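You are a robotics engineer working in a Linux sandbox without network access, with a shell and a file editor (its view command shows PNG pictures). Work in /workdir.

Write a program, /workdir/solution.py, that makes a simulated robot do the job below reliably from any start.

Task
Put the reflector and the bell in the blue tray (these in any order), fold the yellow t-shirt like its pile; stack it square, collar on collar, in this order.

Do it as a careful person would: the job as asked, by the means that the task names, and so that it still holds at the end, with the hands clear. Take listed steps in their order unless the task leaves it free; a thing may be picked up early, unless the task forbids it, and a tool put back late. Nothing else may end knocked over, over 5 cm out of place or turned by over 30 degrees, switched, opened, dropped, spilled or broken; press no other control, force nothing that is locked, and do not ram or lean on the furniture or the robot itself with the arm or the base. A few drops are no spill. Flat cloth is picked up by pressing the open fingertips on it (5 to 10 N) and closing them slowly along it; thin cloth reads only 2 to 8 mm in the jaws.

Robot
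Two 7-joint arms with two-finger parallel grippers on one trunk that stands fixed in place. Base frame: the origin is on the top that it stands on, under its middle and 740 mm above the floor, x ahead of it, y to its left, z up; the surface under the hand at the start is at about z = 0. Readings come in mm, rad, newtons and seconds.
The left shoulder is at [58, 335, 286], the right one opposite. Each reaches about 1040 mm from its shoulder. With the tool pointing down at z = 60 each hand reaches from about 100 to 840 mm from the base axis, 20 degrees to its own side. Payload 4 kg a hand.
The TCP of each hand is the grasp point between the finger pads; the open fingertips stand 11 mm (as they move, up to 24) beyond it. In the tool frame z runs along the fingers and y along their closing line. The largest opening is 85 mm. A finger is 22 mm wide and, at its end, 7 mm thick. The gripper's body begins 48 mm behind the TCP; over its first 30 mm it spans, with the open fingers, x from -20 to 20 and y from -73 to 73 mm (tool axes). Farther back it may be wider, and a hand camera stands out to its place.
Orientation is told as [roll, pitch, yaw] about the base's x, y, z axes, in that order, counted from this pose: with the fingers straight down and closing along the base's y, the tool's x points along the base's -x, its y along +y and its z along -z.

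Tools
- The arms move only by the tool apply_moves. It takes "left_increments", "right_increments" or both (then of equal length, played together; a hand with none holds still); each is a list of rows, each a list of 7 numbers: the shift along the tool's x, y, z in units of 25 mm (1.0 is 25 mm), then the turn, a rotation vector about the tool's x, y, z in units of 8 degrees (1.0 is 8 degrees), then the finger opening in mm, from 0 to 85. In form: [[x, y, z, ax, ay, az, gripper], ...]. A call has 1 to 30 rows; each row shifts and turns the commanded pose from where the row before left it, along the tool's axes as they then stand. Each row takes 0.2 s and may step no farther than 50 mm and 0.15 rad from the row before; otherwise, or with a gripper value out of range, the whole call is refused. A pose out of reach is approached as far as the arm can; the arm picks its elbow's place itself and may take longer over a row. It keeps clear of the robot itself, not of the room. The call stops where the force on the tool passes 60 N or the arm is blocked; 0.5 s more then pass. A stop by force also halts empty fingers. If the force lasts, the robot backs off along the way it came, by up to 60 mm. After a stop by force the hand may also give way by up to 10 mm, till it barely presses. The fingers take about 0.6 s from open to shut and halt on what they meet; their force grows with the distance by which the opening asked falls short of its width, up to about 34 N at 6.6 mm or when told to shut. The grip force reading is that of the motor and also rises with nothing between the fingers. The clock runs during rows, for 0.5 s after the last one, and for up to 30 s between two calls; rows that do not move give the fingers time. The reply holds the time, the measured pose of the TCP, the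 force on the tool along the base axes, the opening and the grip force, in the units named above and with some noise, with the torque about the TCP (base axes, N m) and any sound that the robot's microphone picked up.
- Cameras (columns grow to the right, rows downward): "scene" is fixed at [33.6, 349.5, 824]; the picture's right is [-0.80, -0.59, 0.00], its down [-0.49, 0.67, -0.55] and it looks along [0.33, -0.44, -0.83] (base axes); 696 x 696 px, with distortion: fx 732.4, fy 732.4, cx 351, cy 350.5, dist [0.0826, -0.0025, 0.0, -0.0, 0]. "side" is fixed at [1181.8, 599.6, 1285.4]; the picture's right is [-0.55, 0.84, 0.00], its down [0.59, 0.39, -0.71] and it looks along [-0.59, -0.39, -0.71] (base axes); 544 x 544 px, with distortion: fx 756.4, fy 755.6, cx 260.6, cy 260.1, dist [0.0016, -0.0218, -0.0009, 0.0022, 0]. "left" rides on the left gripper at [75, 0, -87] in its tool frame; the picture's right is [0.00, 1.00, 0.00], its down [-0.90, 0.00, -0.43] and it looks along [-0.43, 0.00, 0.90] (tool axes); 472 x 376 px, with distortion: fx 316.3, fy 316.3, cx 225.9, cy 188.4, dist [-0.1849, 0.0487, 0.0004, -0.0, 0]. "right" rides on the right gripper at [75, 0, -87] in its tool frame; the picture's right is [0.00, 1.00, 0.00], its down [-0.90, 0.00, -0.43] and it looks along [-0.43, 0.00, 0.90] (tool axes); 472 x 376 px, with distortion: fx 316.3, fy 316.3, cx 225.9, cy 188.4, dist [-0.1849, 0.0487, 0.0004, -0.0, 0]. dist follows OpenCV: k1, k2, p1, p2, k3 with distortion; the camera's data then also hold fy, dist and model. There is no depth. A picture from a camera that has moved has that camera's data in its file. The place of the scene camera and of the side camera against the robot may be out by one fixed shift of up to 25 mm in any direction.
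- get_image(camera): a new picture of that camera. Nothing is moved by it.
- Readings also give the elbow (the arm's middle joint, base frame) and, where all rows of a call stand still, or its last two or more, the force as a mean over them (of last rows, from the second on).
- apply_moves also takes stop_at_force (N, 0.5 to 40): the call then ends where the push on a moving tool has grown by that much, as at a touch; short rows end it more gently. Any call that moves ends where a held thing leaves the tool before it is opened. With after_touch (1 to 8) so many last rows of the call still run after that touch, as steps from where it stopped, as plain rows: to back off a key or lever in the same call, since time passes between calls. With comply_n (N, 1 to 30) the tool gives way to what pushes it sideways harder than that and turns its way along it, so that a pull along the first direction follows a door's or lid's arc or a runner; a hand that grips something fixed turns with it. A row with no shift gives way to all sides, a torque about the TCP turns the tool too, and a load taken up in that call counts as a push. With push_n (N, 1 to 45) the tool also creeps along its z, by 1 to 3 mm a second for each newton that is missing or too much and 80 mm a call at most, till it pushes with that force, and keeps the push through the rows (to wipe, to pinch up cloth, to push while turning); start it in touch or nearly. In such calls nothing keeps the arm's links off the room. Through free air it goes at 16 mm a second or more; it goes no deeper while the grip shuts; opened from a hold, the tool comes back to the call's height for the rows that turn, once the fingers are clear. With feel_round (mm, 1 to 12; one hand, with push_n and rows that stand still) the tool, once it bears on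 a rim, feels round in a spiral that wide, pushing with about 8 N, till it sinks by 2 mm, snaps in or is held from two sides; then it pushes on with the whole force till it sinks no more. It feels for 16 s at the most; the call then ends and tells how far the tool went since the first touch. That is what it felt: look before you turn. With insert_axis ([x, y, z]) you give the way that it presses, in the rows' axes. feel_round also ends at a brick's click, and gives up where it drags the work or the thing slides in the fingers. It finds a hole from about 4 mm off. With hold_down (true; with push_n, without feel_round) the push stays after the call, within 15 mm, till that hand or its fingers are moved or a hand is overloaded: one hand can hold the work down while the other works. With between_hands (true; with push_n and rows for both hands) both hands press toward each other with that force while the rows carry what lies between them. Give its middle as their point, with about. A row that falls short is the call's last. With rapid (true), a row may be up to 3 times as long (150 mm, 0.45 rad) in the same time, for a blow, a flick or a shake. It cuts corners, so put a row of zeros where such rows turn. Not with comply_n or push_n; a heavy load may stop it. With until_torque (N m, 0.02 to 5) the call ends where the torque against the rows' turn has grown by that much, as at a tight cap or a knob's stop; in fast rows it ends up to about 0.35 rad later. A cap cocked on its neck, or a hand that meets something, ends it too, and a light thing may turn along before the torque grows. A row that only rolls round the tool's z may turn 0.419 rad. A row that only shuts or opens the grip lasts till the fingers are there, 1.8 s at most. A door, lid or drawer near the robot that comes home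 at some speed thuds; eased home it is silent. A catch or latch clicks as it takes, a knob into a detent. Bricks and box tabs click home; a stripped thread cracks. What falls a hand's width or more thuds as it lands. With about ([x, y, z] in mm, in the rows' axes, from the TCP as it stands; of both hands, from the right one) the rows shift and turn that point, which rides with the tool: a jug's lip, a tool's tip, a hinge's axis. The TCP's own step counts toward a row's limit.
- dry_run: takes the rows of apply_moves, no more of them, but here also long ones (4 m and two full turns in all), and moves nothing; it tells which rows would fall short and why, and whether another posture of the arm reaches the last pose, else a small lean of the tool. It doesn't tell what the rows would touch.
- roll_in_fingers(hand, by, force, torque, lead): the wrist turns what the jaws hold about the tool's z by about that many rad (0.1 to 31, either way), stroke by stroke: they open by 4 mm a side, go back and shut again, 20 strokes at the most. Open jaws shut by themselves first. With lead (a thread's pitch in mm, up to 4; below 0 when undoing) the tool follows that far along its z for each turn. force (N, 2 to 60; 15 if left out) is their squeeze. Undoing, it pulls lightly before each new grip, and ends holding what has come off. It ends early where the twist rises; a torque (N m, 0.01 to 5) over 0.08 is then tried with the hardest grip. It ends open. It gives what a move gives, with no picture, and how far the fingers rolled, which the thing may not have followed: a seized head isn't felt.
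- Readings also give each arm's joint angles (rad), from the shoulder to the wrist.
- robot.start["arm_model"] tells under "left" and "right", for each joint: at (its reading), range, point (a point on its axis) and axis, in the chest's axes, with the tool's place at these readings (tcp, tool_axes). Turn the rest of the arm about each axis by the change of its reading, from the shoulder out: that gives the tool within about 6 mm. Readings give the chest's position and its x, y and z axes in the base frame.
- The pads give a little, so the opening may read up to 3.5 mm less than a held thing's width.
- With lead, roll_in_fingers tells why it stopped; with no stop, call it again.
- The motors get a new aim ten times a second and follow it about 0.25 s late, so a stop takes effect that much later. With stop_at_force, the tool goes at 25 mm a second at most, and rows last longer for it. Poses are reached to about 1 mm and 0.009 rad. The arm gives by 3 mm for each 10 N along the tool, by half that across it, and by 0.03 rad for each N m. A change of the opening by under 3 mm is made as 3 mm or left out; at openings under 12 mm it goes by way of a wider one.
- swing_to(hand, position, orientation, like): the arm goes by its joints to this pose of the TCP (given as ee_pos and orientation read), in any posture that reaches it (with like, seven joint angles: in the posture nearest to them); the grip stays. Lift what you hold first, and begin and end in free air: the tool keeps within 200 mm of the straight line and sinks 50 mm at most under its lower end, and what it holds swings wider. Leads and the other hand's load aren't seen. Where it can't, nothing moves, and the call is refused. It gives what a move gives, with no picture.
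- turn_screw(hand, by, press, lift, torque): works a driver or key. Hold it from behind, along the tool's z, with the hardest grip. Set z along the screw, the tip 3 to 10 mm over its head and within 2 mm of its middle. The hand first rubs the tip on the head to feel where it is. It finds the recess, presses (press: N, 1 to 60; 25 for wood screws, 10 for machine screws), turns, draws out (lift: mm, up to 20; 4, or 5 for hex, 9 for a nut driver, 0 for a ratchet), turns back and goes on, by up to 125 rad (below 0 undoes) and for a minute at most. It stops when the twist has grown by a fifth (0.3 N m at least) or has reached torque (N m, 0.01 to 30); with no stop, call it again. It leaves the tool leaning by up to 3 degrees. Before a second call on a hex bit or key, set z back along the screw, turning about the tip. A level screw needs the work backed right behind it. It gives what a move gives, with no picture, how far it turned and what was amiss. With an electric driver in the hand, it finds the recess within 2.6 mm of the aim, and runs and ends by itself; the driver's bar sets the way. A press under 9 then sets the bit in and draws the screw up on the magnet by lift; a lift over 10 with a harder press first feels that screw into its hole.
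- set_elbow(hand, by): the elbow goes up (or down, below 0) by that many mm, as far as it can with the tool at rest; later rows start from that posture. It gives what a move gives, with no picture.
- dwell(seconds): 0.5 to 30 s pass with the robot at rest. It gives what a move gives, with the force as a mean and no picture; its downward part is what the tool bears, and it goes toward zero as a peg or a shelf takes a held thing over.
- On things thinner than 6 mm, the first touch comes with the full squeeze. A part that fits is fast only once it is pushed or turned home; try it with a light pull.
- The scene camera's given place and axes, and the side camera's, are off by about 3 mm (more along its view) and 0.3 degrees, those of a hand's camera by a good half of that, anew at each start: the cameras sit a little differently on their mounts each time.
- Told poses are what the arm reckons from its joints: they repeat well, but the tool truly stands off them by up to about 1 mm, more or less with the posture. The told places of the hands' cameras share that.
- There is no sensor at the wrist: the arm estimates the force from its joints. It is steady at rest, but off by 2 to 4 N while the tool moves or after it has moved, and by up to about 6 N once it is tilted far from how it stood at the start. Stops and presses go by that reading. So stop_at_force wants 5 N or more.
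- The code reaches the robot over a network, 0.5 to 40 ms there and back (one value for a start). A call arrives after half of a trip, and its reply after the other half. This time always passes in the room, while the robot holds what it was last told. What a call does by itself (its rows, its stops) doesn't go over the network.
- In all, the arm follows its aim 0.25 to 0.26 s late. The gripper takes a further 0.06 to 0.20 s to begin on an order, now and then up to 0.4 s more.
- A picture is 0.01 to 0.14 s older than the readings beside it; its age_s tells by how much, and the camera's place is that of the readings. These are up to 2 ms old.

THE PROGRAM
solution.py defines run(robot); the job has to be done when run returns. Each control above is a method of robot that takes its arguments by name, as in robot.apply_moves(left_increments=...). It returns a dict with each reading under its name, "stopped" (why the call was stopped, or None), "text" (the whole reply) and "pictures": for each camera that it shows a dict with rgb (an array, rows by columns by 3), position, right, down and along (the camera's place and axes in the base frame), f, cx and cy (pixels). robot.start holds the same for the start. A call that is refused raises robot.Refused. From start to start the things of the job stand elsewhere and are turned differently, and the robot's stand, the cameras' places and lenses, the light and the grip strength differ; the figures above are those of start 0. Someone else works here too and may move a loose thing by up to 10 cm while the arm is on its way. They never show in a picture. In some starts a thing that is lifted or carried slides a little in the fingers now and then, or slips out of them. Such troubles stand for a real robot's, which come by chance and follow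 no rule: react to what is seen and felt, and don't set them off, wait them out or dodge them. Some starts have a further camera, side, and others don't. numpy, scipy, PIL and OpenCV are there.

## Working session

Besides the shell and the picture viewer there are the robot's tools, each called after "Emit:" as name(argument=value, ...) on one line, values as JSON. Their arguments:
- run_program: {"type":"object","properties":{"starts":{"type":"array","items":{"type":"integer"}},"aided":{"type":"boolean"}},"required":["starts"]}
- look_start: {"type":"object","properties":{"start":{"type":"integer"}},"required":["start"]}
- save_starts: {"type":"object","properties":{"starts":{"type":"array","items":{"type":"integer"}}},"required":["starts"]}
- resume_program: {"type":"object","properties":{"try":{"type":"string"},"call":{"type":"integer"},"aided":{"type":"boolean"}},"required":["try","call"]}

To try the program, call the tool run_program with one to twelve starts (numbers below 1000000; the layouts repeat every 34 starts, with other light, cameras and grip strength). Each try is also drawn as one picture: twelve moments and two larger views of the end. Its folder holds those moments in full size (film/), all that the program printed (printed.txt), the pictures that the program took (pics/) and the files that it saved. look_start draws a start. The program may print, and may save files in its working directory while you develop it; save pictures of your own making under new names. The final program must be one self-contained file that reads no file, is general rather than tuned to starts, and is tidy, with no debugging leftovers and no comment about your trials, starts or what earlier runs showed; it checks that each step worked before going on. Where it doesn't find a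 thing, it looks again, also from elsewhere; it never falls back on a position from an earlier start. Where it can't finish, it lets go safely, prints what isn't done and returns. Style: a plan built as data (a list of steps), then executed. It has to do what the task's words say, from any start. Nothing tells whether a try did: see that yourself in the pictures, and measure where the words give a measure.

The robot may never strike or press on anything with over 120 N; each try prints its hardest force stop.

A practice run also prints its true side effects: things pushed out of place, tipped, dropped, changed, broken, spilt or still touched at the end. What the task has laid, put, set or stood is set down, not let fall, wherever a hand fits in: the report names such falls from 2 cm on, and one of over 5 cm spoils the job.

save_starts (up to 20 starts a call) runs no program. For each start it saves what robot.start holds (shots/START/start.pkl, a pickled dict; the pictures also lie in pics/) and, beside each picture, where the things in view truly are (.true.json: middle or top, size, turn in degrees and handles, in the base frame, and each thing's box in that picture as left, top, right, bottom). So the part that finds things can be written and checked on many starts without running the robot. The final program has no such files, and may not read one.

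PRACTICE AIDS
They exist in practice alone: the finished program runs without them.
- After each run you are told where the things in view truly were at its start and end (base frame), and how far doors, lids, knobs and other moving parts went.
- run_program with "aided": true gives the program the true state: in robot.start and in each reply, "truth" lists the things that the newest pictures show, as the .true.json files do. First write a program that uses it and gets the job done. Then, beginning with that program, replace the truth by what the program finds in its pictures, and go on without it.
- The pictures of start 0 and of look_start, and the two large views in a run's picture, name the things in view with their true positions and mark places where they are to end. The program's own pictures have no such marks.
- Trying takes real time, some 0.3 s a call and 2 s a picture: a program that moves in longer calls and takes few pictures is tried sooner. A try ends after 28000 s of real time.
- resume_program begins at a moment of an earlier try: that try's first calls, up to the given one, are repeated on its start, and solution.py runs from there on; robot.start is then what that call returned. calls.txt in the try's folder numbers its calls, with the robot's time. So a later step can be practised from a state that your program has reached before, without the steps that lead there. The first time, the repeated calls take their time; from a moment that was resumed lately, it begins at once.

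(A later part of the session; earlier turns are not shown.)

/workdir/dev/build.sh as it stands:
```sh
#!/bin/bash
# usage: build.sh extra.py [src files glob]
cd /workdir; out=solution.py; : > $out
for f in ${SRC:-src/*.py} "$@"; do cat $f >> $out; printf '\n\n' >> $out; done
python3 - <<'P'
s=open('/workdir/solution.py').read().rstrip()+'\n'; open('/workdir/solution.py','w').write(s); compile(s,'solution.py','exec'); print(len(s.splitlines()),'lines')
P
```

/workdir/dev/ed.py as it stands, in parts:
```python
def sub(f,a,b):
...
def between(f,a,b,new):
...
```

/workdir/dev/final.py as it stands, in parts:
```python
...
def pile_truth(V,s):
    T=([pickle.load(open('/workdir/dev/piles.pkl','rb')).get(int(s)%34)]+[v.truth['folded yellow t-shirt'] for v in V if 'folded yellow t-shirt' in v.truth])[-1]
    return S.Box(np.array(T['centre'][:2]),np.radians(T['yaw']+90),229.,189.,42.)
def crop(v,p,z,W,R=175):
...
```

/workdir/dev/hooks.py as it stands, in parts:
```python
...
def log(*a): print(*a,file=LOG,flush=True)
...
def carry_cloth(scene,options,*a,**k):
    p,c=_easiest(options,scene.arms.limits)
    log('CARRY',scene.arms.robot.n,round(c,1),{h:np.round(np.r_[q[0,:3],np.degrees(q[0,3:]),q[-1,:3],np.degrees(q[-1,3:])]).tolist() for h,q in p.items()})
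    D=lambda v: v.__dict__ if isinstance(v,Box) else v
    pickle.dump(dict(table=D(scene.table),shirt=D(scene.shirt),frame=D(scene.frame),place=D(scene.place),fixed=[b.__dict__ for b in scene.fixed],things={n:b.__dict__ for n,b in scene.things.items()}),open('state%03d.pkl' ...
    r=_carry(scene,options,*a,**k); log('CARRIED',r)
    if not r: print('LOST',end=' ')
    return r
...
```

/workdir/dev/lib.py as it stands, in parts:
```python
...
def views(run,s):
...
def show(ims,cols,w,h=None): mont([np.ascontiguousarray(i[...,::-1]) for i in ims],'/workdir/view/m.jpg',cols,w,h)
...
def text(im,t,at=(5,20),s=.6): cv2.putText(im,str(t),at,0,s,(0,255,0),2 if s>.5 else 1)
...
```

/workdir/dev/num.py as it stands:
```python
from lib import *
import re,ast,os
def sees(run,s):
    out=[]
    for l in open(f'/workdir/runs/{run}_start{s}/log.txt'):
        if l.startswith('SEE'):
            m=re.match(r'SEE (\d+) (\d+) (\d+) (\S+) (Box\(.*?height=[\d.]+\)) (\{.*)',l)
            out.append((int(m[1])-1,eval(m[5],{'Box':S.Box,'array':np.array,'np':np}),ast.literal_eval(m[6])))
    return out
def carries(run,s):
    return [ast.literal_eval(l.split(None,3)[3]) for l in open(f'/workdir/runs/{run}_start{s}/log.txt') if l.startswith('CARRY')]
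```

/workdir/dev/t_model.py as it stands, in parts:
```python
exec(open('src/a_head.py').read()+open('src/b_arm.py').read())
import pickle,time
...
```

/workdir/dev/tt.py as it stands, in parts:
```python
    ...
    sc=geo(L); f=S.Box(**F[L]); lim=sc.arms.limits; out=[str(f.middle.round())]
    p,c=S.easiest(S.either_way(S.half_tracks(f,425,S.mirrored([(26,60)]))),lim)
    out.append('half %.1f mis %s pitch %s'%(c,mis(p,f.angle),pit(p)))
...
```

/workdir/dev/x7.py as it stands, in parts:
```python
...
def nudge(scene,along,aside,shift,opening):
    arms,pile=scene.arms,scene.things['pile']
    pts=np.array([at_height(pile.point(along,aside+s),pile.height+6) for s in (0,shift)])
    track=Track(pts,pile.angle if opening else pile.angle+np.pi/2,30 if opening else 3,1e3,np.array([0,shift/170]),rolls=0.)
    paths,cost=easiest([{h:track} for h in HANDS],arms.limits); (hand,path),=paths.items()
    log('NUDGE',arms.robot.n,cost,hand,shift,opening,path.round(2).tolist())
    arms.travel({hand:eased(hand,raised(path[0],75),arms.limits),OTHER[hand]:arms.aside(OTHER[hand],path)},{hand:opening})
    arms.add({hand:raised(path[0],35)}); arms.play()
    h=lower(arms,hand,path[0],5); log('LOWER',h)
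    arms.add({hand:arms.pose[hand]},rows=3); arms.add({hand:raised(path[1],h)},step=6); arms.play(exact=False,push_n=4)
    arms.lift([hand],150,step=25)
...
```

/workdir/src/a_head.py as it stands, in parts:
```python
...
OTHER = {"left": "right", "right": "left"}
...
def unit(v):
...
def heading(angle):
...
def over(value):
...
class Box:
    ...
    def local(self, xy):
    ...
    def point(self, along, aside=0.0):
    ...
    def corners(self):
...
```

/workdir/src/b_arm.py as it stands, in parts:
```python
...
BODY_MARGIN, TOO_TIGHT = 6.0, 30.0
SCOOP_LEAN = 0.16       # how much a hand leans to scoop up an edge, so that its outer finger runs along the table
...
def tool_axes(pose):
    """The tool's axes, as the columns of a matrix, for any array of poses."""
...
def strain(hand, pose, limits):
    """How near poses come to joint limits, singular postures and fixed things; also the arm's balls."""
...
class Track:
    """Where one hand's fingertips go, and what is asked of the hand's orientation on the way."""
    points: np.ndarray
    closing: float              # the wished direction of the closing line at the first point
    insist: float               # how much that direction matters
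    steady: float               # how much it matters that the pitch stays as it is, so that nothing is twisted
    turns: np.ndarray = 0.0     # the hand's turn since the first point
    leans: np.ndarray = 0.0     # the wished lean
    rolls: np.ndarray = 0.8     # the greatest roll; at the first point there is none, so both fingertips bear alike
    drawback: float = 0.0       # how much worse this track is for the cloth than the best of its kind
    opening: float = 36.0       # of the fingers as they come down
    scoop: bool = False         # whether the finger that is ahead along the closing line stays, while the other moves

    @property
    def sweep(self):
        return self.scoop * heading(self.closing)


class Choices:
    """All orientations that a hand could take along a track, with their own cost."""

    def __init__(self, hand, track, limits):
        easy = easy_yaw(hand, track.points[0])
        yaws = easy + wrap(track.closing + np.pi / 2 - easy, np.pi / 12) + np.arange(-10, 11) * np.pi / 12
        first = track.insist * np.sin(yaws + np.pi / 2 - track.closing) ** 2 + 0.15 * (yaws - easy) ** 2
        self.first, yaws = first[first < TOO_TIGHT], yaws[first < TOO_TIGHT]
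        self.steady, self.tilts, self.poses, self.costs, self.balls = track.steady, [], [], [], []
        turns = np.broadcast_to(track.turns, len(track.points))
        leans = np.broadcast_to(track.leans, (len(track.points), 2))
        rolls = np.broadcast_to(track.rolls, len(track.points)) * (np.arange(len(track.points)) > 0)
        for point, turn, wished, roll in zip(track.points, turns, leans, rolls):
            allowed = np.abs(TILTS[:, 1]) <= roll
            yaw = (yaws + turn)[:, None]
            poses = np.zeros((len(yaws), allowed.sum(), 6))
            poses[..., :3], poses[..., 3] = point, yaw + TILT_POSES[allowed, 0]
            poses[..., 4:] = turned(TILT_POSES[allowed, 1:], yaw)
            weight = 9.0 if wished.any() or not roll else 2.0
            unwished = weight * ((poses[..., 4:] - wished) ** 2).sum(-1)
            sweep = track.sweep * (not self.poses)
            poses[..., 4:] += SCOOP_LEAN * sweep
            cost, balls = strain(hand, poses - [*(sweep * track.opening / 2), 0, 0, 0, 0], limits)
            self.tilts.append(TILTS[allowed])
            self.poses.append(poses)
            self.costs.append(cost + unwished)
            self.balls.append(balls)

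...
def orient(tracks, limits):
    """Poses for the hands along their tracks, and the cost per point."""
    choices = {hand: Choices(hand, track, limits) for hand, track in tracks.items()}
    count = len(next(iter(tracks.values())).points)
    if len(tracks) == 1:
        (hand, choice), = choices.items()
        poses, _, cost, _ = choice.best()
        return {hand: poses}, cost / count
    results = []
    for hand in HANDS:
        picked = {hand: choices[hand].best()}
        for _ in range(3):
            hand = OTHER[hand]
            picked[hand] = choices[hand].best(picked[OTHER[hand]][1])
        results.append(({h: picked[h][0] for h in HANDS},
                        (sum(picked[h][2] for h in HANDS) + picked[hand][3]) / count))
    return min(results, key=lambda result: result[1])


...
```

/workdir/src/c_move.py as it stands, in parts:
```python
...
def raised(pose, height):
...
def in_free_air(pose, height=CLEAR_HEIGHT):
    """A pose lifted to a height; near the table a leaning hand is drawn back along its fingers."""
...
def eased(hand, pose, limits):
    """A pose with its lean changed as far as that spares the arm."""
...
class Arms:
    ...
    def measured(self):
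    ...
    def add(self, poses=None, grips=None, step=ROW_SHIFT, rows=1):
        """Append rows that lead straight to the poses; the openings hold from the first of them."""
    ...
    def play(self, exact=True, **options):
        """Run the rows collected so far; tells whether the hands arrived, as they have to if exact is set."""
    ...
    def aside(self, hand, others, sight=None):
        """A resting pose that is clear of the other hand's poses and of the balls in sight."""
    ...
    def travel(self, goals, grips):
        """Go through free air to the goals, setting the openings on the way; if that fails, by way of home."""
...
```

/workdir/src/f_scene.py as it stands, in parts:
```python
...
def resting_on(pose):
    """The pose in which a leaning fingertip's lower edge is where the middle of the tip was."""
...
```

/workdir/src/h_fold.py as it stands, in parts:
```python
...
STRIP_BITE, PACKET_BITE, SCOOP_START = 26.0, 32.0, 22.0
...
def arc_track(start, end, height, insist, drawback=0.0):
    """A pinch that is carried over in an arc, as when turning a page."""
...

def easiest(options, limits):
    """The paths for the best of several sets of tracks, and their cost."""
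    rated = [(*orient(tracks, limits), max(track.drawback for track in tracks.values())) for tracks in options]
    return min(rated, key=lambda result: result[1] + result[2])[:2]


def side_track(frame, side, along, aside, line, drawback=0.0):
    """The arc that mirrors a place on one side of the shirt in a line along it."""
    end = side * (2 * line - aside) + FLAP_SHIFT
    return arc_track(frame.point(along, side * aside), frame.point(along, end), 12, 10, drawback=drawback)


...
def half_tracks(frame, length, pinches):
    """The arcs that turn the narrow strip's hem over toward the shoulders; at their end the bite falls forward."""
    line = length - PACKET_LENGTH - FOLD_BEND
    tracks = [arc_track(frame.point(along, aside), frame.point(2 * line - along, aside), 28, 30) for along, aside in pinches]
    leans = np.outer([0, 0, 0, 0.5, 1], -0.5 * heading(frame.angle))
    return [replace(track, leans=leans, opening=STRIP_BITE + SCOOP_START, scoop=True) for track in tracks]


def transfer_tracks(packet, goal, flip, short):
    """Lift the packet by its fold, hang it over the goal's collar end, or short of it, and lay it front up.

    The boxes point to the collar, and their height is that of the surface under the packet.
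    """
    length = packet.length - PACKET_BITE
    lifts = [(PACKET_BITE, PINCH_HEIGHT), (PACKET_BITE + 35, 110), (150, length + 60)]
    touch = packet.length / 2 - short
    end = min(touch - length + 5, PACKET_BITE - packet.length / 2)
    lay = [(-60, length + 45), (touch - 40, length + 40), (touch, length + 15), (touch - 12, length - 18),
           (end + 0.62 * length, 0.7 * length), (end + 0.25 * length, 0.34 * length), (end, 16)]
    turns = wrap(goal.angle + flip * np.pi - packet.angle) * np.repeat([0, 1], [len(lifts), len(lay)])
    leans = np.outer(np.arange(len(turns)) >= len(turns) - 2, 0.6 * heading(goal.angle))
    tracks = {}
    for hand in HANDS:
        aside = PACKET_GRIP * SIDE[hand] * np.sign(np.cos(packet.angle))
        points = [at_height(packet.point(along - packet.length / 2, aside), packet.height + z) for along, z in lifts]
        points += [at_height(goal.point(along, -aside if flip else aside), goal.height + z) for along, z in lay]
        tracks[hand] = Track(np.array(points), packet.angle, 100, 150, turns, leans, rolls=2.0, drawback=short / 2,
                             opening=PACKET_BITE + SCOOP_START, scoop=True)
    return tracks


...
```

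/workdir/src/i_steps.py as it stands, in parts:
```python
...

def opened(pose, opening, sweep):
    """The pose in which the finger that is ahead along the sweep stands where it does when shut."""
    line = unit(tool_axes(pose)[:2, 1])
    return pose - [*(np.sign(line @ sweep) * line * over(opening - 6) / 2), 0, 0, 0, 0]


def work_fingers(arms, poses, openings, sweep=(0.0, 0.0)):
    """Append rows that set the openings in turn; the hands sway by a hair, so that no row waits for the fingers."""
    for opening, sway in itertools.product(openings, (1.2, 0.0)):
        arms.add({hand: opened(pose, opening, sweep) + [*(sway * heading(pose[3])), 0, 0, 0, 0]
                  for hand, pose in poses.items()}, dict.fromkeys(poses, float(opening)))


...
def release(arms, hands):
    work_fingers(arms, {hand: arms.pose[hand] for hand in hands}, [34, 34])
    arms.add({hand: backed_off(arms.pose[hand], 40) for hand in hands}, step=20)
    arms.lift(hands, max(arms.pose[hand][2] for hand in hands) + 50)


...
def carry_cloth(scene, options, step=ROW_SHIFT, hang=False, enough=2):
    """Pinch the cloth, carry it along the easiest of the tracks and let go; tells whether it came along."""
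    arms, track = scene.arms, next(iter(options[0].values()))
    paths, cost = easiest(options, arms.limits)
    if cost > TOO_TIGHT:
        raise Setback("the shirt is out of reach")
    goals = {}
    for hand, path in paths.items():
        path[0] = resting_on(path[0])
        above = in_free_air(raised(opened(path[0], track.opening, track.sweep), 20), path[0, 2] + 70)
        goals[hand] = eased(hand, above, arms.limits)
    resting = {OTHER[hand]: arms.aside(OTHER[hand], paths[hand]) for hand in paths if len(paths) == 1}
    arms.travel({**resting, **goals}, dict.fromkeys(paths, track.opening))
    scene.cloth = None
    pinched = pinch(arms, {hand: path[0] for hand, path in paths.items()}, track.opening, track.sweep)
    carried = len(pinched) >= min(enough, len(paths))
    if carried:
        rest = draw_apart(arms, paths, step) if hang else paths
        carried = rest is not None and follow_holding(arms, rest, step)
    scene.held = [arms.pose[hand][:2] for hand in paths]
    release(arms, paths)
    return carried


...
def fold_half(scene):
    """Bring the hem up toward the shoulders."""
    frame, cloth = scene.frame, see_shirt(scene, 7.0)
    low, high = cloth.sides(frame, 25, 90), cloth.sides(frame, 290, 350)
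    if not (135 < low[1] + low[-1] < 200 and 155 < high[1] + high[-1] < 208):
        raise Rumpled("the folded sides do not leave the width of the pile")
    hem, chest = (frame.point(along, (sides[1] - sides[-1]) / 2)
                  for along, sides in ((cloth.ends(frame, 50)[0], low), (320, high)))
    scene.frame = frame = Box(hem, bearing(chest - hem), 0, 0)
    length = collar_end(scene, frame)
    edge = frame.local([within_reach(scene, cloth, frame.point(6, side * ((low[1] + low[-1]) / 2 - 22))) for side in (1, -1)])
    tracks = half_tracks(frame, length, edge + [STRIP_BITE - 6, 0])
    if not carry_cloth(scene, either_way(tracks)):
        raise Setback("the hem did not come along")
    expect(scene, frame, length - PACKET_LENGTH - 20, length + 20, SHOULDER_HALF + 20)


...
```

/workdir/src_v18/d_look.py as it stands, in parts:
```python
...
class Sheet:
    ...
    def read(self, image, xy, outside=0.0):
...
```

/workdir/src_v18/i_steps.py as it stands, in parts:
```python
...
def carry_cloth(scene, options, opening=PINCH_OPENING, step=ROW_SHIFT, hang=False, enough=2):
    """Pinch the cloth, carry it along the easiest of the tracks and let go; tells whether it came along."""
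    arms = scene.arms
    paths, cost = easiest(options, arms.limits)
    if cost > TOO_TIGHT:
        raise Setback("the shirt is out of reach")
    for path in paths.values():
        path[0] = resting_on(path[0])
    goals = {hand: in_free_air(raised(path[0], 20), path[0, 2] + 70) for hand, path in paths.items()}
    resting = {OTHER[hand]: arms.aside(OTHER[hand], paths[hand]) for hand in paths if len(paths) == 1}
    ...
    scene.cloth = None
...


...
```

```bash
cd /workdir/dev; export OMP_NUM_THREADS=1; cat > /tmp/e5.py <<'E'
import sys; sys.path.insert(0,'/workdir/dev')
from ed import *
f='b_arm.py'
between(f,'''    scoop: bool = False''','class Choices','''    scoop: np.ndarray = (0, 0)  # the way in which one finger comes in over the cloth's edge while the other stays


def sweep_of(pose, scoop):
    """The closing line's direction that agrees with a scoop; zero where there is none."""
    line = unit(tool_axes(pose)[..., :2, 1])
    return np.sign(line @ scoop)[..., None] * line


def opened(pose, opening, scoop):
    """The pose in which the finger that stays during a scoop stands where it does when the fingers are shut."""
    shifted = pose.copy()
    shifted[..., :2] -= sweep_of(pose, scoop) * over(opening - 6) / 2
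    return shifted


''')
between(f,'''            sweep = track.sweep''','''            self.tilts.append''','''            scoop = (0, 0) if self.poses else track.scoop
            poses[..., 4:] += SCOOP_LEAN * sweep_of(poses, scoop)
            cost, balls = strain(hand, opened(poses, track.opening, scoop), limits)
''')
f='h_fold.py'
between(f,'''    tracks = [arc_track(frame.point(along, aside), frame.point(2 * line''','def transfer_tracks','''    leans = np.outer([0, 0, 0, 0.5, 1], -0.5 * heading(frame.angle))
    return [replace(arc_track(frame.point(along, aside), frame.point(2 * line - along, aside), 28, 30), leans=leans,
                    closing=frame.angle - 0.2 * np.sign(aside), opening=STRIP_BITE + SCOOP_START + 3,
                    scoop=heading(frame.angle - 0.8 * np.sign(aside))) for along, aside in pinches]


''')
sub(f,'''SCOOP_START, scoop=True)''','''SCOOP_START, scoop=heading(packet.angle))''')
f='i_steps.py'
between(f,'def opened(','def work_fingers','')
s=open('/workdir/src/i_steps.py').read().replace('sweep=(0.0, 0.0)','scoop=(0, 0)').replace('sweep','scoop'); open('/workdir/src/i_steps.py','w').write(s)
sub(f,'''    arms, track = scene.arms, next(iter(options[0].values()))
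    paths, cost = easiest(options, arms.limits)
    if cost > TOO_TIGHT:''','''    arms = scene.arms
    paths, cost, tracks = easiest(options, arms.limits)
    if cost > 1.5 * TOO_TIGHT:''')
between(f,'def work_fingers','    for _ in range(3):\n        stuck','''def work_fingers(arms, poses, openings, scoops):
    """Append rows that set the openings in turn; the hands sway by a hair, so that no row waits for the fingers."""
    for opening, sway in itertools.product(openings, (1.2, 0.0)):
        arms.add({hand: opened(pose, opening, scoops[hand]) + [*(sway * heading(pose[3])), 0, 0, 0, 0]
                  for hand, pose in poses.items()}, dict.fromkeys(poses, float(opening)))


def pinch(arms, poses, opening, scoops):
    """Press the open fingertips on the cloth and close them slowly along it; returns the hands that hold it."""
    starts = {hand: opened(pose, opening, scoops[hand]) for hand, pose in poses.items()}
    above = {hand: eased(hand, in_free_air(raised(pose, 20), pose[2] + 70), arms.limits) for hand, pose in starts.items()}
    resting = {OTHER[hand]: arms.aside(OTHER[hand], poses[hand]) for hand in poses if len(poses) == 1}
    arms.travel({**resting, **above}, dict.fromkeys(poses, opening))
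    arms.pose = arms.measured()
    arms.add({hand: raised(pose, 14) for hand, pose in starts.items()})
    arms.play()
    arms.add(starts, rows=2)
    work_fingers(arms, poses, [*np.arange(opening, 12, -7), 0], scoops)
    arms.play()
''')
sub(f,'''    above = {hand: eased(hand, in_free_air(raised(pose, 20), pose[2] + 70), arms.limits) for hand, pose in starts.items()}
    resting = {OTHER[hand]: arms.aside(OTHER[hand], poses[hand]) for hand in poses if len(poses) == 1}
    arms.travel({**resting, **above}, dict.fromkeys(poses, opening))
''','')
sub(f,'''    work_fingers(arms, {hand: arms.pose[hand] for hand in hands}, [34, 34])''','''    work_fingers(arms, {hand: arms.pose[hand] for hand in hands}, [34, 34], dict.fromkeys(hands, (0, 0)))''')
between(f,'''    goals = {}
    for hand, path''','    carried = len(pinched)','''    opening, goals = max(track.opening for track in tracks.values()), {}
    for hand, path in paths.items():
        path[0] = resting_on(path[0])
        above = in_free_air(raised(opened(path[0], opening, tracks[hand].scoop), 20), path[0, 2] + 70)
        goals[hand] = eased(hand, above, arms.limits)
    resting = {OTHER[hand]: arms.aside(OTHER[hand], paths[hand]) for hand in paths if len(paths) == 1}
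    arms.travel({**resting, **goals}, dict.fromkeys(paths, opening))
    scene.cloth = None
    pinched = pinch(arms, {hand: path[0] for hand, path in paths.items()}, opening,
                    {hand: track.scoop for hand, track in tracks.items()})
''')
sub(f,'''((low[1] + low[-1]) / 2 - 22))''','''((low[1] + low[-1]) / 2 - 24))''')
between('h_fold.py','def easiest','def side_track','''def easiest(options, limits):
    """The paths, the cost and the tracks of the best of several sets of tracks."""
    rated = [(*orient(tracks, limits), tracks) for tracks in options]
    return min(rated, key=lambda result: result[1] + max(track.drawback for track in result[2].values()))


''')
E
python3 /tmp/e5.py; sed -i 's/p,c=_easiest(/p,c,_=_easiest(/' hooks.py; sed -i 's/paths,cost=easiest/paths,cost,_=easiest/' x7.py; sed -i 's/p,c=S.easiest/p,c,_=S.easiest/' tt.py; python3 t4.py; python3 tt.py
```

```text
0 [162. 126.] | half 8.0 mis [-54, -4] pitch [[-38, -37], [0, 0]] | tr 6.6 touch 25 mis [-13, -15] pitch [[-30, -30], [0, 0]]
1 [198. -42.] | half 8.2 mis [-13, 54] pitch [[-15, -15], [-38, -45]] | tr 6.6 touch 25 mis [15, 28] pitch [[0, 0], [-23, -23]]
2 [90. 70.] | half 14.5 mis [50, 84] pitch [[-23, -22], [-30, -30]] | tr 22.8 touch 0 mis [14, 27] pitch [[-8, -8], [-45, -53]]
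3 [ 126. -294.] | half 7.4 mis [49, 24] pitch [[-8, -7], [-38, -37]] | tr 4.5 touch 25 mis [16, 13] pitch [[15, 15], [-23, -23]]
4 [90. 56.] | half 13.5 mis [-84, -50] pitch [[-38, -38], [-15, -15]] | tr 23.9 touch 25 mis [-27, 1] pitch [[-38, -30], [-8, 30]]
5 [150.  98.] | half 9.0 mis [-54, -19] pitch [[-38, -37], [0, 0]] | tr 13.7 touch 25 mis [-28, 16] pitch [[-30, -30], [-8, 15]]
6 [ 138. -364.] | half 6.7 mis [49, 9] pitch [[0, 0], [-30, -30]] | tr 2.9 touch 25 mis [1, -2] pitch [[15, 15], [-30, -30]]
7 [222. 210.] | half 4.6 mis [-39, 26] pitch [[-30, -30], [0, 0]] | tr 6.1 touch 25 mis [-13, -31] pitch [[-23, -23], [8, 8]]
8 [150. -28.] | half 9.9 mis [18, 54] pitch [[-8, 0], [-38, -37]] | tr 13.6 touch 25 mis [14, 27] pitch [[-8, 0], [-38, -38]]
9 [138.  70.] | half 9.5 mis [-54, -18] pitch [[-38, -37], [-8, 8]] | tr 11.9 touch 25 mis [-27, -15] pitch [[-38, -37], [0, 15]]
10 [198. 308.] | half 4.6 mis [-9, 41] pitch [[-30, -30], [8, 8]] | tr 6.6 touch 25 mis [2, -32] pitch [[-23, -23], [23, 22]]
11 [ 162. -406.] | half 6.6 mis [49, 10] pitch [[0, 0], [-23, -23]] | tr 3.3 touch 25 mis [-15, -2] pitch [[0, 0], [-30, -30]]
12 [ 126. -294.] | half 7.4 mis [49, 24] pitch [[-8, -7], [-38, -37]] | tr 3.8 touch 25 mis [1, -3] pitch [[8, 7], [-38, -38]]
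13 [114. 238.] | half 11.0 mis [-54, -49] pitch [[-38, -37], [-8, -8]] | tr 18.0 touch -25 mis [-13, -16] pitch [[-30, -30], [8, 8]]
14 [186.  42.] | half 7.2 mis [-54, 12] pitch [[-38, -37], [-8, -8]] | tr 9.3 touch 25 mis [-12, -15] pitch [[-38, -37], [0, 8]]
15 [114.  98.] | half 12.5 mis [-69, -50] pitch [[-38, -38], [-15, -15]] | tr 8.5 touch 25 mis [-28, -15] pitch [[-30, -30], [0, 0]]
16 [198. 224.] | half 3.5 mis [-24, 11] pitch [[-38, -37], [0, 0]] | tr 12.6 touch 25 mis [-13, -1] pitch [[-23, -23], [8, 30]]
17 [150. 224.] | half 8.3 mis [-39, -49] pitch [[-38, -38], [-8, -7]] | tr 4.9 touch 25 mis [-13, -16] pitch [[-23, -23], [8, 8]]
18 [150. 196.] | half 8.2 mis [-39, -49] pitch [[-38, -38], [-8, -7]] | tr 11.3 touch 25 mis [-13, -16] pitch [[-30, -30], [8, 30]]
19 [150. 280.] | half 9.1 mis [-54, -49] pitch [[-30, -30], [0, 0]] | tr 13.3 touch 25 mis [-13, -16] pitch [[-23, -22], [15, 30]]
20 [102. 112.] | half 15.0 mis [50, 85] pitch [[-23, -15], [-23, -23]] | tr 20.1 touch 25 mis [-28, -30] pitch [[-30, -22], [0, 0]]
21 [114.  98.] | half 12.5 mis [-69, -50] pitch [[-38, -38], [-15, -15]] | tr 17.9 touch -0 mis [-28, 0] pitch [[-30, -30], [0, 30]]
22 [126. 294.] | half 7.4 mis [-24, -49] pitch [[-38, -37], [-8, -7]] | tr 14.3 touch 25 mis [-13, -32] pitch [[-23, -23], [23, 38]]
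23 [198. 112.] | half 5.5 mis [-39, 27] pitch [[-30, -30], [-8, -8]] | tr 9.8 touch 25 mis [-13, 0] pitch [[-30, -30], [0, 15]]
24 [90. 28.] | half 13.3 mis [50, 84] pitch [[-23, -23], [-30, -30]] | tr 13.2 touch 25 mis [29, 27] pitch [[-8, -8], [-45, -45]]
25 [198. 112.] | half 5.5 mis [-39, 27] pitch [[-30, -30], [-8, -8]] | tr 8.3 touch 25 mis [-13, 0] pitch [[-30, -30], [0, 8]]
26 [102. 112.] | half 15.0 mis [50, 85] pitch [[-23, -15], [-23, -23]] | tr 29.3 touch -25 mis [-28, -15] pitch [[-30, -30], [0, 38]]
27 [150.  70.] | half 8.6 mis [-54, -3] pitch [[-38, -37], [-8, 8]] | tr 10.7 touch 25 mis [-28, -15] pitch [[-30, -30], [0, 15]]
28 [ 126. -294.] | half 7.4 mis [49, 24] pitch [[-8, -7], [-38, -37]] | tr 3.6 touch 25 mis [1, -3] pitch [[8, 7], [-38, -38]]
29 [150. 252.] | half 8.2 mis [-39, -49] pitch [[-38, -38], [-8, -7]] | tr 13.0 touch 25 mis [-13, -1] pitch [[-23, -22], [8, 38]]
30 [150.  70.] | half 8.6 mis [-54, -3] pitch [[-38, -37], [-8, 8]] | tr 9.9 touch 25 mis [-28, 1] pitch [[-30, -30], [-8, 7]]
31 [150. 168.] | half 8.6 mis [-39, -33] pitch [[-38, -38], [-8, -8]] | tr 13.0 touch 25 mis [-13, -16] pitch [[-30, -30], [8, 30]]
32 [ 90. -14.] | half 12.7 mis [-69, -50] pitch [[-30, -30], [-23, -15]] | tr 10.7 touch 25 mis [-27, 1] pitch [[-45, -45], [-15, -15]]
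33 [90. 28.] | half 12.7 mis [-69, -50] pitch [[-38, -38], [-23, -15]] | tr 20.3 touch 25 mis [-27, -14] pitch [[-38, -37], [-8, 8]]
```

```bash
cd /workdir; dev/build.sh dev/hooks.py dev/x7.py; cd dev; OMP_NUM_THREADS=1 python3 replay.py 017 204 2>&1 | tail -4
```

```text
1820 lines
see 75324.0 20
[3.0, 3.0] 
see 40396.0 21
[3.0, 3.0] | neck [16. -8.] chest [25. -7.] | neck [16. -8.] chest [25. -7.] time 146.79999999999995 24.861059297
```

Emit:
run_program(starts=[340,353,362,376,382,402,413,418,434,449,457,461], aided=true)

```text
start 340: the program ran to its end; ended at 322 s after 124 calls; force stops 0; side effects: none; picture: runs/021_start340/film.png
truly, at the start (base frame, mm): reflector middle [486.0, -156.0, 12.0], turned 15.0 degrees; club tray top [343.0, -188.0, 4.0], turned -16.0 degrees; bell middle [414.0, -30.0, 18.0], turned 163.0 degrees; yellow t-shirt middle [275.0, 180.0, 32.0], its own corners (two of the hem, then the upper outer ends) [[363.0, 180.0, 2.0], [289.0, 175.0, 2.0], [238.0, 282.0, 1.0], [326.0, 99.0, 1.0]], the middle of its top edge [190.0, 211.0, 2.0], 21% lying open; blue tray middle [343.0, -188.0, 18.0], turned -16.0 degrees; folded yellow t-shirt middle [262.0, 476.0, 31.0], turned 63.0 degrees; folded yellow t-shirt middle [269.0, 478.0, 10.0], turned 60.0 degrees
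truly, at the end (base frame, mm): reflector middle [355.0, -151.0, 16.0], turned 74.0 degrees; club tray top [343.0, -188.0, 4.0], turned -16.0 degrees; bell middle [334.0, -220.0, 22.0], turned 75.0 degrees; yellow t-shirt middle [269.0, 481.0, 53.0], its own corners (two of the hem, then the upper outer ends) [[178.0, 497.0, 45.0], [235.0, 608.0, 38.0], [219.0, 499.0, 58.0], [252.0, 527.0, 47.0]], the middle of its top edge [155.0, 528.0, 43.0], 30% lying open; blue tray middle [343.0, -188.0, 18.0], turned -16.0 degrees; folded yellow t-shirt middle [262.0, 476.0, 31.0], turned 63.0 degrees; folded yellow t-shirt middle [269.0, 478.0, 10.0], turned 60.0 degrees
SETBACK put_in_tray the bell has moved
[2.4, 4.4] [4.8, 4.4] [5.2, 2.0] [4.8, 2.4] [6.0, 5.2] [8.0, 8.0] | neck [ 2. -9.] chest [-1.  3.] | neck [5. 3.] chest [2. 9.] The job is done.

start 353: the program ran to its end; ended at 286 s after 114 calls; force stops 0; side effects: none; picture: runs/021_start353/film.png
truly, at the start (base frame, mm): reflector middle [309.0, 96.0, 12.0], turned -123.0 degrees; club tray top [215.0, -85.0, 4.0], turned 90.0 degrees; bell middle [368.0, -131.0, 18.0], turned 152.0 degrees; yellow t-shirt middle [359.0, 277.0, 32.0], its own corners (two of the hem, then the upper outer ends) [[444.0, 302.0, 2.0], [374.0, 276.0, 2.0], [296.0, 366.0, 1.0], [431.0, 214.0, 1.0]], the middle of its top edge [269.0, 284.0, 2.0], 21% lying open; blue tray middle [215.0, -85.0, 18.0], turned 90.0 degrees; folded yellow t-shirt middle [158.0, 526.0, 31.0], turned 74.0 degrees; folded yellow t-shirt middle [162.0, 534.0, 10.0], turned 72.0 degrees
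truly, at the end (base frame, mm): reflector middle [256.0, -87.0, 16.0], turned -179.0 degrees; club tray top [215.0, -85.0, 4.0], turned 90.0 degrees; bell middle [170.0, -83.0, 22.0], turned -174.0 degrees; yellow t-shirt middle [176.0, 530.0, 58.0], its own corners (two of the hem, then the upper outer ends) [[121.0, 537.0, 43.0], [130.0, 594.0, 50.0], [141.0, 494.0, 70.0], [130.0, 511.0, 74.0]], the middle of its top edge [61.0, 556.0, 45.0], 26% lying open
[4.1, 2.4] [1.7, 2.0] [2.4, 2.0] [4.8, 3.7] [2.0, 5.1] [7.1, 6.5] | neck [-5. 13.] chest [-2. 11.] | neck [-7. -5.] chest [-6. 11.] The job is done.

start 362: the program ran to its end; ended at 287 s after 126 calls; force stops 0; side effects: none; picture: runs/021_start362/film.png
truly, at the start (base frame, mm): reflector middle [280.0, -264.0, 12.0], turned 57.0 degrees; club tray top [325.0, -130.0, 4.0], turned -96.0 degrees; bell middle [470.0, -128.0, 18.0], turned 7.0 degrees; yellow t-shirt middle [339.0, 267.0, 32.0], its own corners (two of the hem, then the upper outer ends) [[428.0, 266.0, 2.0], [354.0, 262.0, 2.0], [304.0, 370.0, 1.0], [390.0, 186.0, 1.0]], the middle of its top edge [255.0, 299.0, 2.0], 22% lying open; blue tray middle [325.0, -130.0, 18.0], turned -96.0 degrees
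truly, at the end (base frame, mm): reflector middle [285.0, -128.0, 16.0], turned -6.0 degrees; club tray top [325.0, -130.0, 4.0], turned -96.0 degrees; bell middle [368.0, -134.0, 22.0], turned -9.0 degrees; yellow t-shirt middle [286.0, 618.0, 56.0], its own corners (two of the hem, then the upper outer ends) [[192.0, 612.0, 49.0], [210.0, 667.0, 50.0], [236.0, 578.0, 69.0], [253.0, 649.0, 55.0]], the middle of its top edge [172.0, 626.0, 40.0], 26% lying open; blue tray middle [325.0, -130.0, 18.0], turned -96.0 degrees
[2.0, 3.2] [2.9, 2.9] [3.5, 2.0] [2.9, 2.9] [2.0, 5.5] [7.5, 6.7] | neck [ 10. -12.] chest [6. 8.] | neck [14. 13.] chest [ 4. 10.] The job is done.

start 376: the program ran to its end; ended at 311 s after 120 calls; force stops 0; side effects: none; picture: runs/021_start376/film.png
truly, at the start (base frame, mm): reflector middle [368.0, -68.0, 12.0], turned 177.0 degrees; club tray top [165.0, -185.0, 4.0], turned 90.0 degrees; bell middle [204.0, -316.0, 18.0], turned -159.0 degrees; yellow t-shirt middle [258.0, 105.0, 32.0], its own corners (two of the hem, then the upper outer ends) [[346.0, 108.0, 2.0], [272.0, 100.0, 2.0], [218.0, 206.0, 1.0], [312.0, 26.0, 1.0]], the middle of its top edge [172.0, 133.0, 2.0], 21% lying open; blue tray middle [165.0, -185.0, 18.0], turned 90.0 degrees
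truly, at the end (base frame, mm): reflector middle [126.0, -183.0, 16.0], turned 180.0 degrees; club tray top [165.0, -185.0, 4.0], turned 90.0 degrees; bell middle [198.0, -184.0, 22.0], turned -179.0 degrees; yellow t-shirt middle [199.0, 530.0, 55.0], its own corners (two of the hem, then the upper outer ends) [[96.0, 440.0, 33.0], [120.0, 550.0, 54.0], [196.0, 497.0, 55.0], [165.0, 562.0, 66.0]], the middle of its top edge [85.0, 538.0, 43.0], 27% lying open
[3.2, 2.0] [2.4, 2.0] [2.4, 2.4] [2.8, 2.4] [3.2, 3.2] [7.6, 6.9] | neck [ 1. -1.] chest [4. 0.] | neck [ 1. 16.] chest [8. 7.] The job is done.

start 382: the program ran to its end; ended at 308 s after 125 calls; force stops 0; side effects: none; picture: runs/021_start382/film.png
truly, at the start (base frame, mm): reflector middle [236.0, -61.0, 12.0], turned 111.0 degrees; club tray top [341.0, -317.0, 4.0], turned -93.0 degrees; bell middle [432.0, -192.0, 18.0], turned -145.0 degrees; yellow t-shirt middle [395.0, 74.0, 32.0], its own corners (two of the hem, then the upper outer ends) [[480.0, 99.0, 2.0], [410.0, 74.0, 2.0], [331.0, 163.0, 1.0], [467.0, 11.0, 1.0]], the middle of its top edge [305.0, 81.0, 2.0], 21% lying open; blue tray middle [341.0, -317.0, 18.0], turned -93.0 degrees
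truly, at the end (base frame, mm): reflector middle [306.0, -314.0, 16.0], turned 177.0 degrees; club tray top [341.0, -317.0, 4.0], turned -93.0 degrees; bell middle [375.0, -319.0, 22.0], turned 180.0 degrees; yellow t-shirt middle [276.0, 402.0, 55.0], its own corners (two of the hem, then the upper outer ends) [[154.0, 387.0, 48.0], [217.0, 488.0, 43.0], [262.0, 385.0, 59.0], [252.0, 442.0, 49.0]], the middle of its top edge [172.0, 447.0, 43.0], 27% lying open; blue tray middle [341.0, -317.0, 18.0], turned -93.0 degrees; folded yellow t-shirt middle [267.0, 410.0, 31.0], turned 63.0 degrees; folded yellow t-shirt middle [274.0, 412.0, 10.0], turned 60.0 degrees
[3.6, 2.8] [2.0, 2.0] [2.4, 2.0] [2.4, 3.6] [3.6, 3.6] [9.6, 7.6] | neck [-8. 22.] chest [ 2. 13.] | neck [-6. 17.] chest [3. 3.] The job is done.

start 402: the program ran to its end; ended at 302 s after 132 calls; force stops 0; side effects: none; picture: runs/021_start402/film.png
truly, at the start (base frame, mm): reflector middle [363.0, -481.0, 12.0], turned -62.0 degrees; club tray top [215.0, -585.0, 4.0], turned 90.0 degrees; bell middle [406.0, -620.0, 18.0], turned -38.0 degrees; yellow t-shirt middle [320.0, -260.0, 32.0], its own corners (two of the hem, then the upper outer ends) [[405.0, -234.0, 2.0], [335.0, -260.0, 2.0], [255.0, -172.0, 1.0], [393.0, -322.0, 1.0]], the middle of its top edge [230.0, -255.0, 2.0], 21% lying open; blue tray middle [215.0, -585.0, 18.0], turned 90.0 degrees; folded yellow t-shirt middle [233.0, 83.0, 31.0], turned 107.0 degrees; folded yellow t-shirt middle [231.0, 86.0, 10.0], turned 104.0 degrees
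truly, at the end (base frame, mm): reflector middle [176.0, -587.0, 16.0], turned 0.0 degrees; club tray top [215.0, -585.0, 4.0], turned 90.0 degrees; bell middle [260.0, -588.0, 22.0], turned -9.0 degrees; yellow t-shirt middle [238.0, 79.0, 57.0], its own corners (two of the hem, then the upper outer ends) [[185.0, 15.0, 47.0], [147.0, 71.0, 43.0], [198.0, 41.0, 69.0], [202.0, 119.0, 52.0]], the middle of its top edge [126.0, 57.0, 44.0], 25% lying open
SETBACK put_in_tray the bell is not in the fingers
[4.0, 4.4] [3.2, 2.0] [4.0, 3.2] [4.0, 3.2] [5.2, 2.0] [8.0, 9.6] | neck [-4. 20.] chest [-3. 16.] | neck [-1.  1.] chest [-1.  7.] The job is done.

start 413: the program ran to its end; ended at 287 s after 115 calls; force stops 0; side effects: none; picture: runs/021_start413/film.png
truly, at the start (base frame, mm): reflector middle [477.0, -72.0, 12.0], turned 125.0 degrees; club tray top [265.0, -185.0, 4.0], turned 90.0 degrees; bell middle [476.0, -249.0, 18.0], turned 114.0 degrees; yellow t-shirt middle [346.0, 207.0, 32.0], its own corners (two of the hem, then the upper outer ends) [[434.0, 210.0, 2.0], [360.0, 202.0, 2.0], [306.0, 308.0, 1.0], [400.0, 128.0, 1.0]], the middle of its top edge [260.0, 235.0, 2.0], 21% lying open; blue tray middle [265.0, -185.0, 18.0], turned 90.0 degrees
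truly, at the end (base frame, mm): reflector middle [224.0, -185.0, 16.0], turned -180.0 degrees; club tray top [265.0, -185.0, 4.0], turned 90.0 degrees; bell middle [293.0, -186.0, 22.0], turned 179.0 degrees; yellow t-shirt middle [365.0, 499.0, 53.0], its own corners (two of the hem, then the upper outer ends) [[303.0, 434.0, 66.0], [213.0, 571.0, 18.0], [373.0, 471.0, 62.0], [324.0, 531.0, 47.0]], the middle of its top edge [259.0, 465.0, 50.0], 28% lying open; folded yellow t-shirt middle [351.0, 493.0, 31.0], turned 110.0 degrees; folded yellow t-shirt middle [349.0, 499.0, 10.0], turned 108.0 degrees; blue tray middle [265.0, -185.0, 18.0], turned 90.0 degrees
[2.9, 2.5] [2.5, 2.5] [2.5, 1.4] [3.2, 5.0] [2.5, 7.9] [7.6, 8.3] | neck [-14.  11.] chest [-5.  1.] | neck [-14. -11.] chest [-5.  5.] The job is done.

start 418: the program ran to its end; ended at 303 s after 132 calls; force stops 0; side effects: none; picture: runs/021_start418/film.png
truly, at the start (base frame, mm): reflector middle [482.0, -165.0, 12.0], turned 126.0 degrees; club tray top [315.0, -185.0, 4.0], turned 90.0 degrees; bell middle [427.0, -360.0, 18.0], turned 93.0 degrees; yellow t-shirt middle [396.0, 88.0, 32.0], its own corners (two of the hem, then the upper outer ends) [[473.0, 131.0, 2.0], [411.0, 91.0, 2.0], [314.0, 160.0, 1.0], [480.0, 43.0, 1.0]], the middle of its top edge [307.0, 74.0, 2.0], 21% lying open; blue tray middle [315.0, -185.0, 18.0], turned 90.0 degrees
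truly, at the end (base frame, mm): reflector middle [278.0, -188.0, 16.0], turned -180.0 degrees; club tray top [315.0, -185.0, 4.0], turned 90.0 degrees; bell middle [347.0, -186.0, 22.0], turned 178.0 degrees; yellow t-shirt middle [391.0, 548.0, 56.0], its own corners (two of the hem, then the upper outer ends) [[322.0, 581.0, 44.0], [336.0, 616.0, 49.0], [335.0, 539.0, 62.0], [350.0, 586.0, 63.0]], the middle of its top edge [278.0, 596.0, 39.0], 27% lying open; folded yellow t-shirt middle [389.0, 554.0, 31.0], turned 63.0 degrees; blue tray middle [315.0, -185.0, 18.0], turned 90.0 degrees; folded yellow t-shirt middle [396.0, 556.0, 10.0], turned 61.0 degrees
SETBACK put_in_tray the reflector is not in the fingers
[4.4, 2.7] [3.7, 2.7] [3.7, 1.7] [2.7, 2.0] [2.4, 2.7] [7.5, 7.1] | neck [ 6. -0.] chest [6. 5.] | neck [ 7. 18.] chest [ 8. 11.] The job is done.

start 434: the program ran to its end; ended at 249 s after 95 calls; force stops 0; side effects: none; picture: runs/021_start434/film.png
truly, at the start (base frame, mm): reflector middle [325.0, -129.0, 12.0], turned 116.0 degrees; club tray top [165.0, -135.0, 4.0], turned 90.0 degrees; bell middle [259.0, -271.0, 18.0], turned 70.0 degrees; yellow t-shirt middle [279.0, 207.0, 32.0], its own corners (two of the hem, then the upper outer ends) [[361.0, 238.0, 2.0], [294.0, 207.0, 2.0], [208.0, 290.0, 1.0], [356.0, 150.0, 1.0]], the middle of its top edge [188.0, 206.0, 2.0], 21% lying open
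truly, at the end (base frame, mm): reflector middle [124.0, -136.0, 16.0], turned -180.0 degrees; club tray top [165.0, -135.0, 4.0], turned 90.0 degrees; bell middle [211.0, -136.0, 22.0], turned 0.0 degrees; yellow t-shirt middle [422.0, 117.0, 1.0], its own corners (two of the hem, then the upper outer ends) [[477.0, 103.0, -67.0], [473.0, 152.0, -66.0], [421.0, 90.0, 7.0], [464.0, 141.0, 7.0]], the middle of its top edge [452.0, 98.0, -73.0], 22% lying open
[4.0, 2.0] [1.6, 2.0] [2.9, 1.6] [4.4, 2.3] [3.2, 6.0] SETBACK stack the packet does not have the size of the pile
Stopped, as the packet does not have the size of the pile. Not done: stack the shirt on its pile; have the shirt lie square on its pile

start 449: the program ran to its end; ended at 302 s after 132 calls; force stops 0; side effects: none; picture: runs/021_start449/film.png
truly, at the start (base frame, mm): reflector middle [412.0, -314.0, 12.0], turned -20.0 degrees; club tray top [435.0, -78.0, 4.0], turned 170.0 degrees; bell middle [457.0, -230.0, 18.0], turned -41.0 degrees; yellow t-shirt middle [387.0, 198.0, 32.0], its own corners (two of the hem, then the upper outer ends) [[474.0, 215.0, 2.0], [402.0, 196.0, 2.0], [332.0, 292.0, 1.0], [453.0, 129.0, 1.0]], the middle of its top edge [298.0, 212.0, 2.0], 21% lying open; blue tray middle [435.0, -78.0, 18.0], turned 170.0 degrees
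truly, at the end (base frame, mm): reflector middle [442.0, -43.0, 16.0], turned -100.0 degrees; club tray top [435.0, -78.0, 4.0], turned 170.0 degrees; bell middle [430.0, -117.0, 22.0], turned -97.0 degrees; yellow t-shirt middle [344.0, 503.0, 55.0], its own corners (two of the hem, then the upper outer ends) [[280.0, 512.0, 45.0], [339.0, 573.0, 53.0], [278.0, 500.0, 65.0], [315.0, 533.0, 49.0]], the middle of its top edge [230.0, 551.0, 21.0], 28% lying open; folded yellow t-shirt middle [341.0, 499.0, 31.0], turned 65.0 degrees; folded yellow t-shirt middle [347.0, 501.0, 10.0], turned 63.0 degrees; blue tray middle [435.0, -78.0, 18.0], turned 170.0 degrees
SETBACK put_in_tray the bell is not in the fingers
[2.8, 2.8] [2.5, 2.5] [1.7, 1.7] [2.5, 2.0] [2.5, 3.6] [7.6, 7.3] | neck [25. 13.] chest [27.  9.] | neck [23. -1.] chest [30.  4.] The job is done.

start 457: the program ran to its end; ended at 259 s after 103 calls; force stops 0; side effects: none; picture: runs/021_start457/film.png
truly, at the start (base frame, mm): reflector middle [403.0, -10.0, 12.0], turned 180.0 degrees; club tray top [215.0, -185.0, 4.0], turned 90.0 degrees; bell middle [415.0, -177.0, 18.0], turned -65.0 degrees; yellow t-shirt middle [213.0, 173.0, 32.0], its own corners (two of the hem, then the upper outer ends) [[299.0, 156.0, 2.0], [226.0, 165.0, 2.0], [196.0, 280.0, 1.0], [248.0, 84.0, 1.0]], the middle of its top edge [135.0, 220.0, 2.0], 21% lying open; blue tray middle [215.0, -185.0, 18.0], turned 90.0 degrees
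truly, at the end (base frame, mm): reflector middle [253.0, -186.0, 16.0], turned 180.0 degrees; club tray top [215.0, -185.0, 4.0], turned 90.0 degrees; bell middle [184.0, -185.0, 22.0], turned -1.0 degrees; yellow t-shirt middle [421.0, 36.0, 18.0], its own corners (two of the hem, then the upper outer ends) [[434.0, 19.0, 50.0], [476.0, 32.0, 57.0], [416.0, -2.0, 15.0], [434.0, 39.0, 12.0]], the middle of its top edge [509.0, 7.0, 1.0], 22% lying open; blue tray middle [215.0, -185.0, 18.0], turned 90.0 degrees
[2.4, 2.8] [1.6, 6.8] [2.4, 2.4] [4.0, 5.6] [6.0, 2.8] LOST SETBACK fold_half the hem did not come along
[2.0, 7.2] SETBACK stack the packet does not have the size of the pile
Stopped, as the packet does not have the size of the pile. Not done: stack the shirt on its pile; have the shirt lie square on its pile

start 461: the program ran to its end; ended at 309 s after 128 calls; force stops 0; side effects: none; picture: runs/021_start461/film.png
truly, at the start (base frame, mm): reflector middle [440.0, 4.0, 12.0], turned 172.0 degrees; club tray top [333.0, -199.0, 4.0], turned 87.0 degrees; bell middle [480.0, -229.0, 18.0], turned 117.0 degrees; yellow t-shirt middle [300.0, 227.0, 32.0], its own corners (two of the hem, then the upper outer ends) [[387.0, 238.0, 2.0], [315.0, 224.0, 2.0], [251.0, 324.0, 1.0], [361.0, 153.0, 1.0]], the middle of its top edge [212.0, 248.0, 2.0], 21% lying open; blue tray middle [333.0, -199.0, 18.0], turned 87.0 degrees
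truly, at the end (base frame, mm): reflector middle [297.0, -196.0, 16.0], turned 177.0 degrees; club tray top [333.0, -199.0, 4.0], turned 87.0 degrees; bell middle [364.0, -201.0, 22.0], turned 178.0 degrees; yellow t-shirt middle [320.0, 566.0, 56.0], its own corners (two of the hem, then the upper outer ends) [[272.0, 503.0, 45.0], [197.0, 576.0, 52.0], [301.0, 512.0, 64.0], [288.0, 574.0, 56.0]], the middle of its top edge [209.0, 520.0, 43.0], 26% lying open; blue tray middle [333.0, -199.0, 18.0], turned 87.0 degrees; folded yellow t-shirt middle [316.0, 560.0, 31.0], turned 115.0 degrees; folded yellow t-shirt middle [314.0, 570.0, 10.0], turned 112.0 degrees
SETBACK put_in_tray the reflector is not in the fingers
[3.0, 2.2] [2.2, 2.2] [3.3, 2.2] [2.2, 4.4] [5.2, 5.9] [8.9, 8.5] | neck [-5.  7.] chest [3. 5.] | neck [-4. -9.] chest [ 3. -2.] The job is done.
```

```bash
cd /workdir/dev; export OMP_NUM_THREADS=1; cat > ins.py <<'E'
# ins.py RUN starts: the inspection views (first view of each inspection) in the true pile's frame
from num import *
from final import pile_truth,crop
run=sys.argv[1]; W=int(os.environ.get('W',330)); ims=[]; which=[int(k) for k in os.environ.get('K','0').split(',')]
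for s in sys.argv[2:]:
    V=views(run,s); p=pile_truth(V,s)
    I=[int(l.split()[1])-2 for l in open(f'/workdir/runs/{run}_start{s}/log.txt') if l.startswith('INSPECT')]
    ks=[k+j for k in I for j in (0,1)]
    for w in which:
        if w>=len(ks): continue
        v=V[ks[w]]; T=v.truth['yellow t-shirt']; im,to=crop(v,p,58.,W,170); cv2.polylines(im,[to(p.corners())],True,(0,255,0),1)
        for c in T['own_corners'][:2]: cv2.circle(im,tuple(map(int,to(np.array(c)))),3,(255,0,0),-1)
        text(im,f"{s}.{w} top {T['top_z']:.0f}",s=.5); ims.append(im)
        print(s,w,'neck',(p.local(T['neck'])-[114.5,0]).round(),'corners',p.local(np.array(T['corners'])).round().astype(int).tolist(),'size',T.get('size'))
show(ims,int(os.environ.get('C',5)),W,W)
E
python3 ins.py 021 340 353 362 376 382 402 413 418 449 461
```

```text
340 0 neck [ 4. -9.] corners [[104, 78], [-92, 88], [-99, -88], [81, -116]] size None
353 0 neck [-22.  11.] corners [[88, 88], [-96, 80], [-107, -91], [84, -68]] size None
362 0 neck [-1. -6.] corners [[95, 92], [-63, 85], [-91, -80], [105, -94]] size None
376 0 neck [-12.  -9.] corners [[98, -84], [96, 104], [-87, 93], [-81, -86]] size None
382 0 neck [-16.  22.] corners [[97, 103], [-101, 84], [-87, -103], [120, -30]] size None
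402 0 neck [-8.  7.] corners [[109, -67], [92, 95], [-101, 86], [-76, -84]] size None
413 0 neck [-20.   4.] corners [[105, -121], [75, 92], [-101, 83], [-103, -87]] size None
418 0 neck [-0. -4.] corners [[107, 86], [-96, 78], [-96, -85], [129, -54]] size None
449 0 neck [7. 0.] corners [[120, 71], [-76, 95], [-101, -70], [117, -90]] size None
461 0 neck [-3.  4.] corners [[98, -90], [99, 85], [-97, 76], [-87, -81]] size None
```

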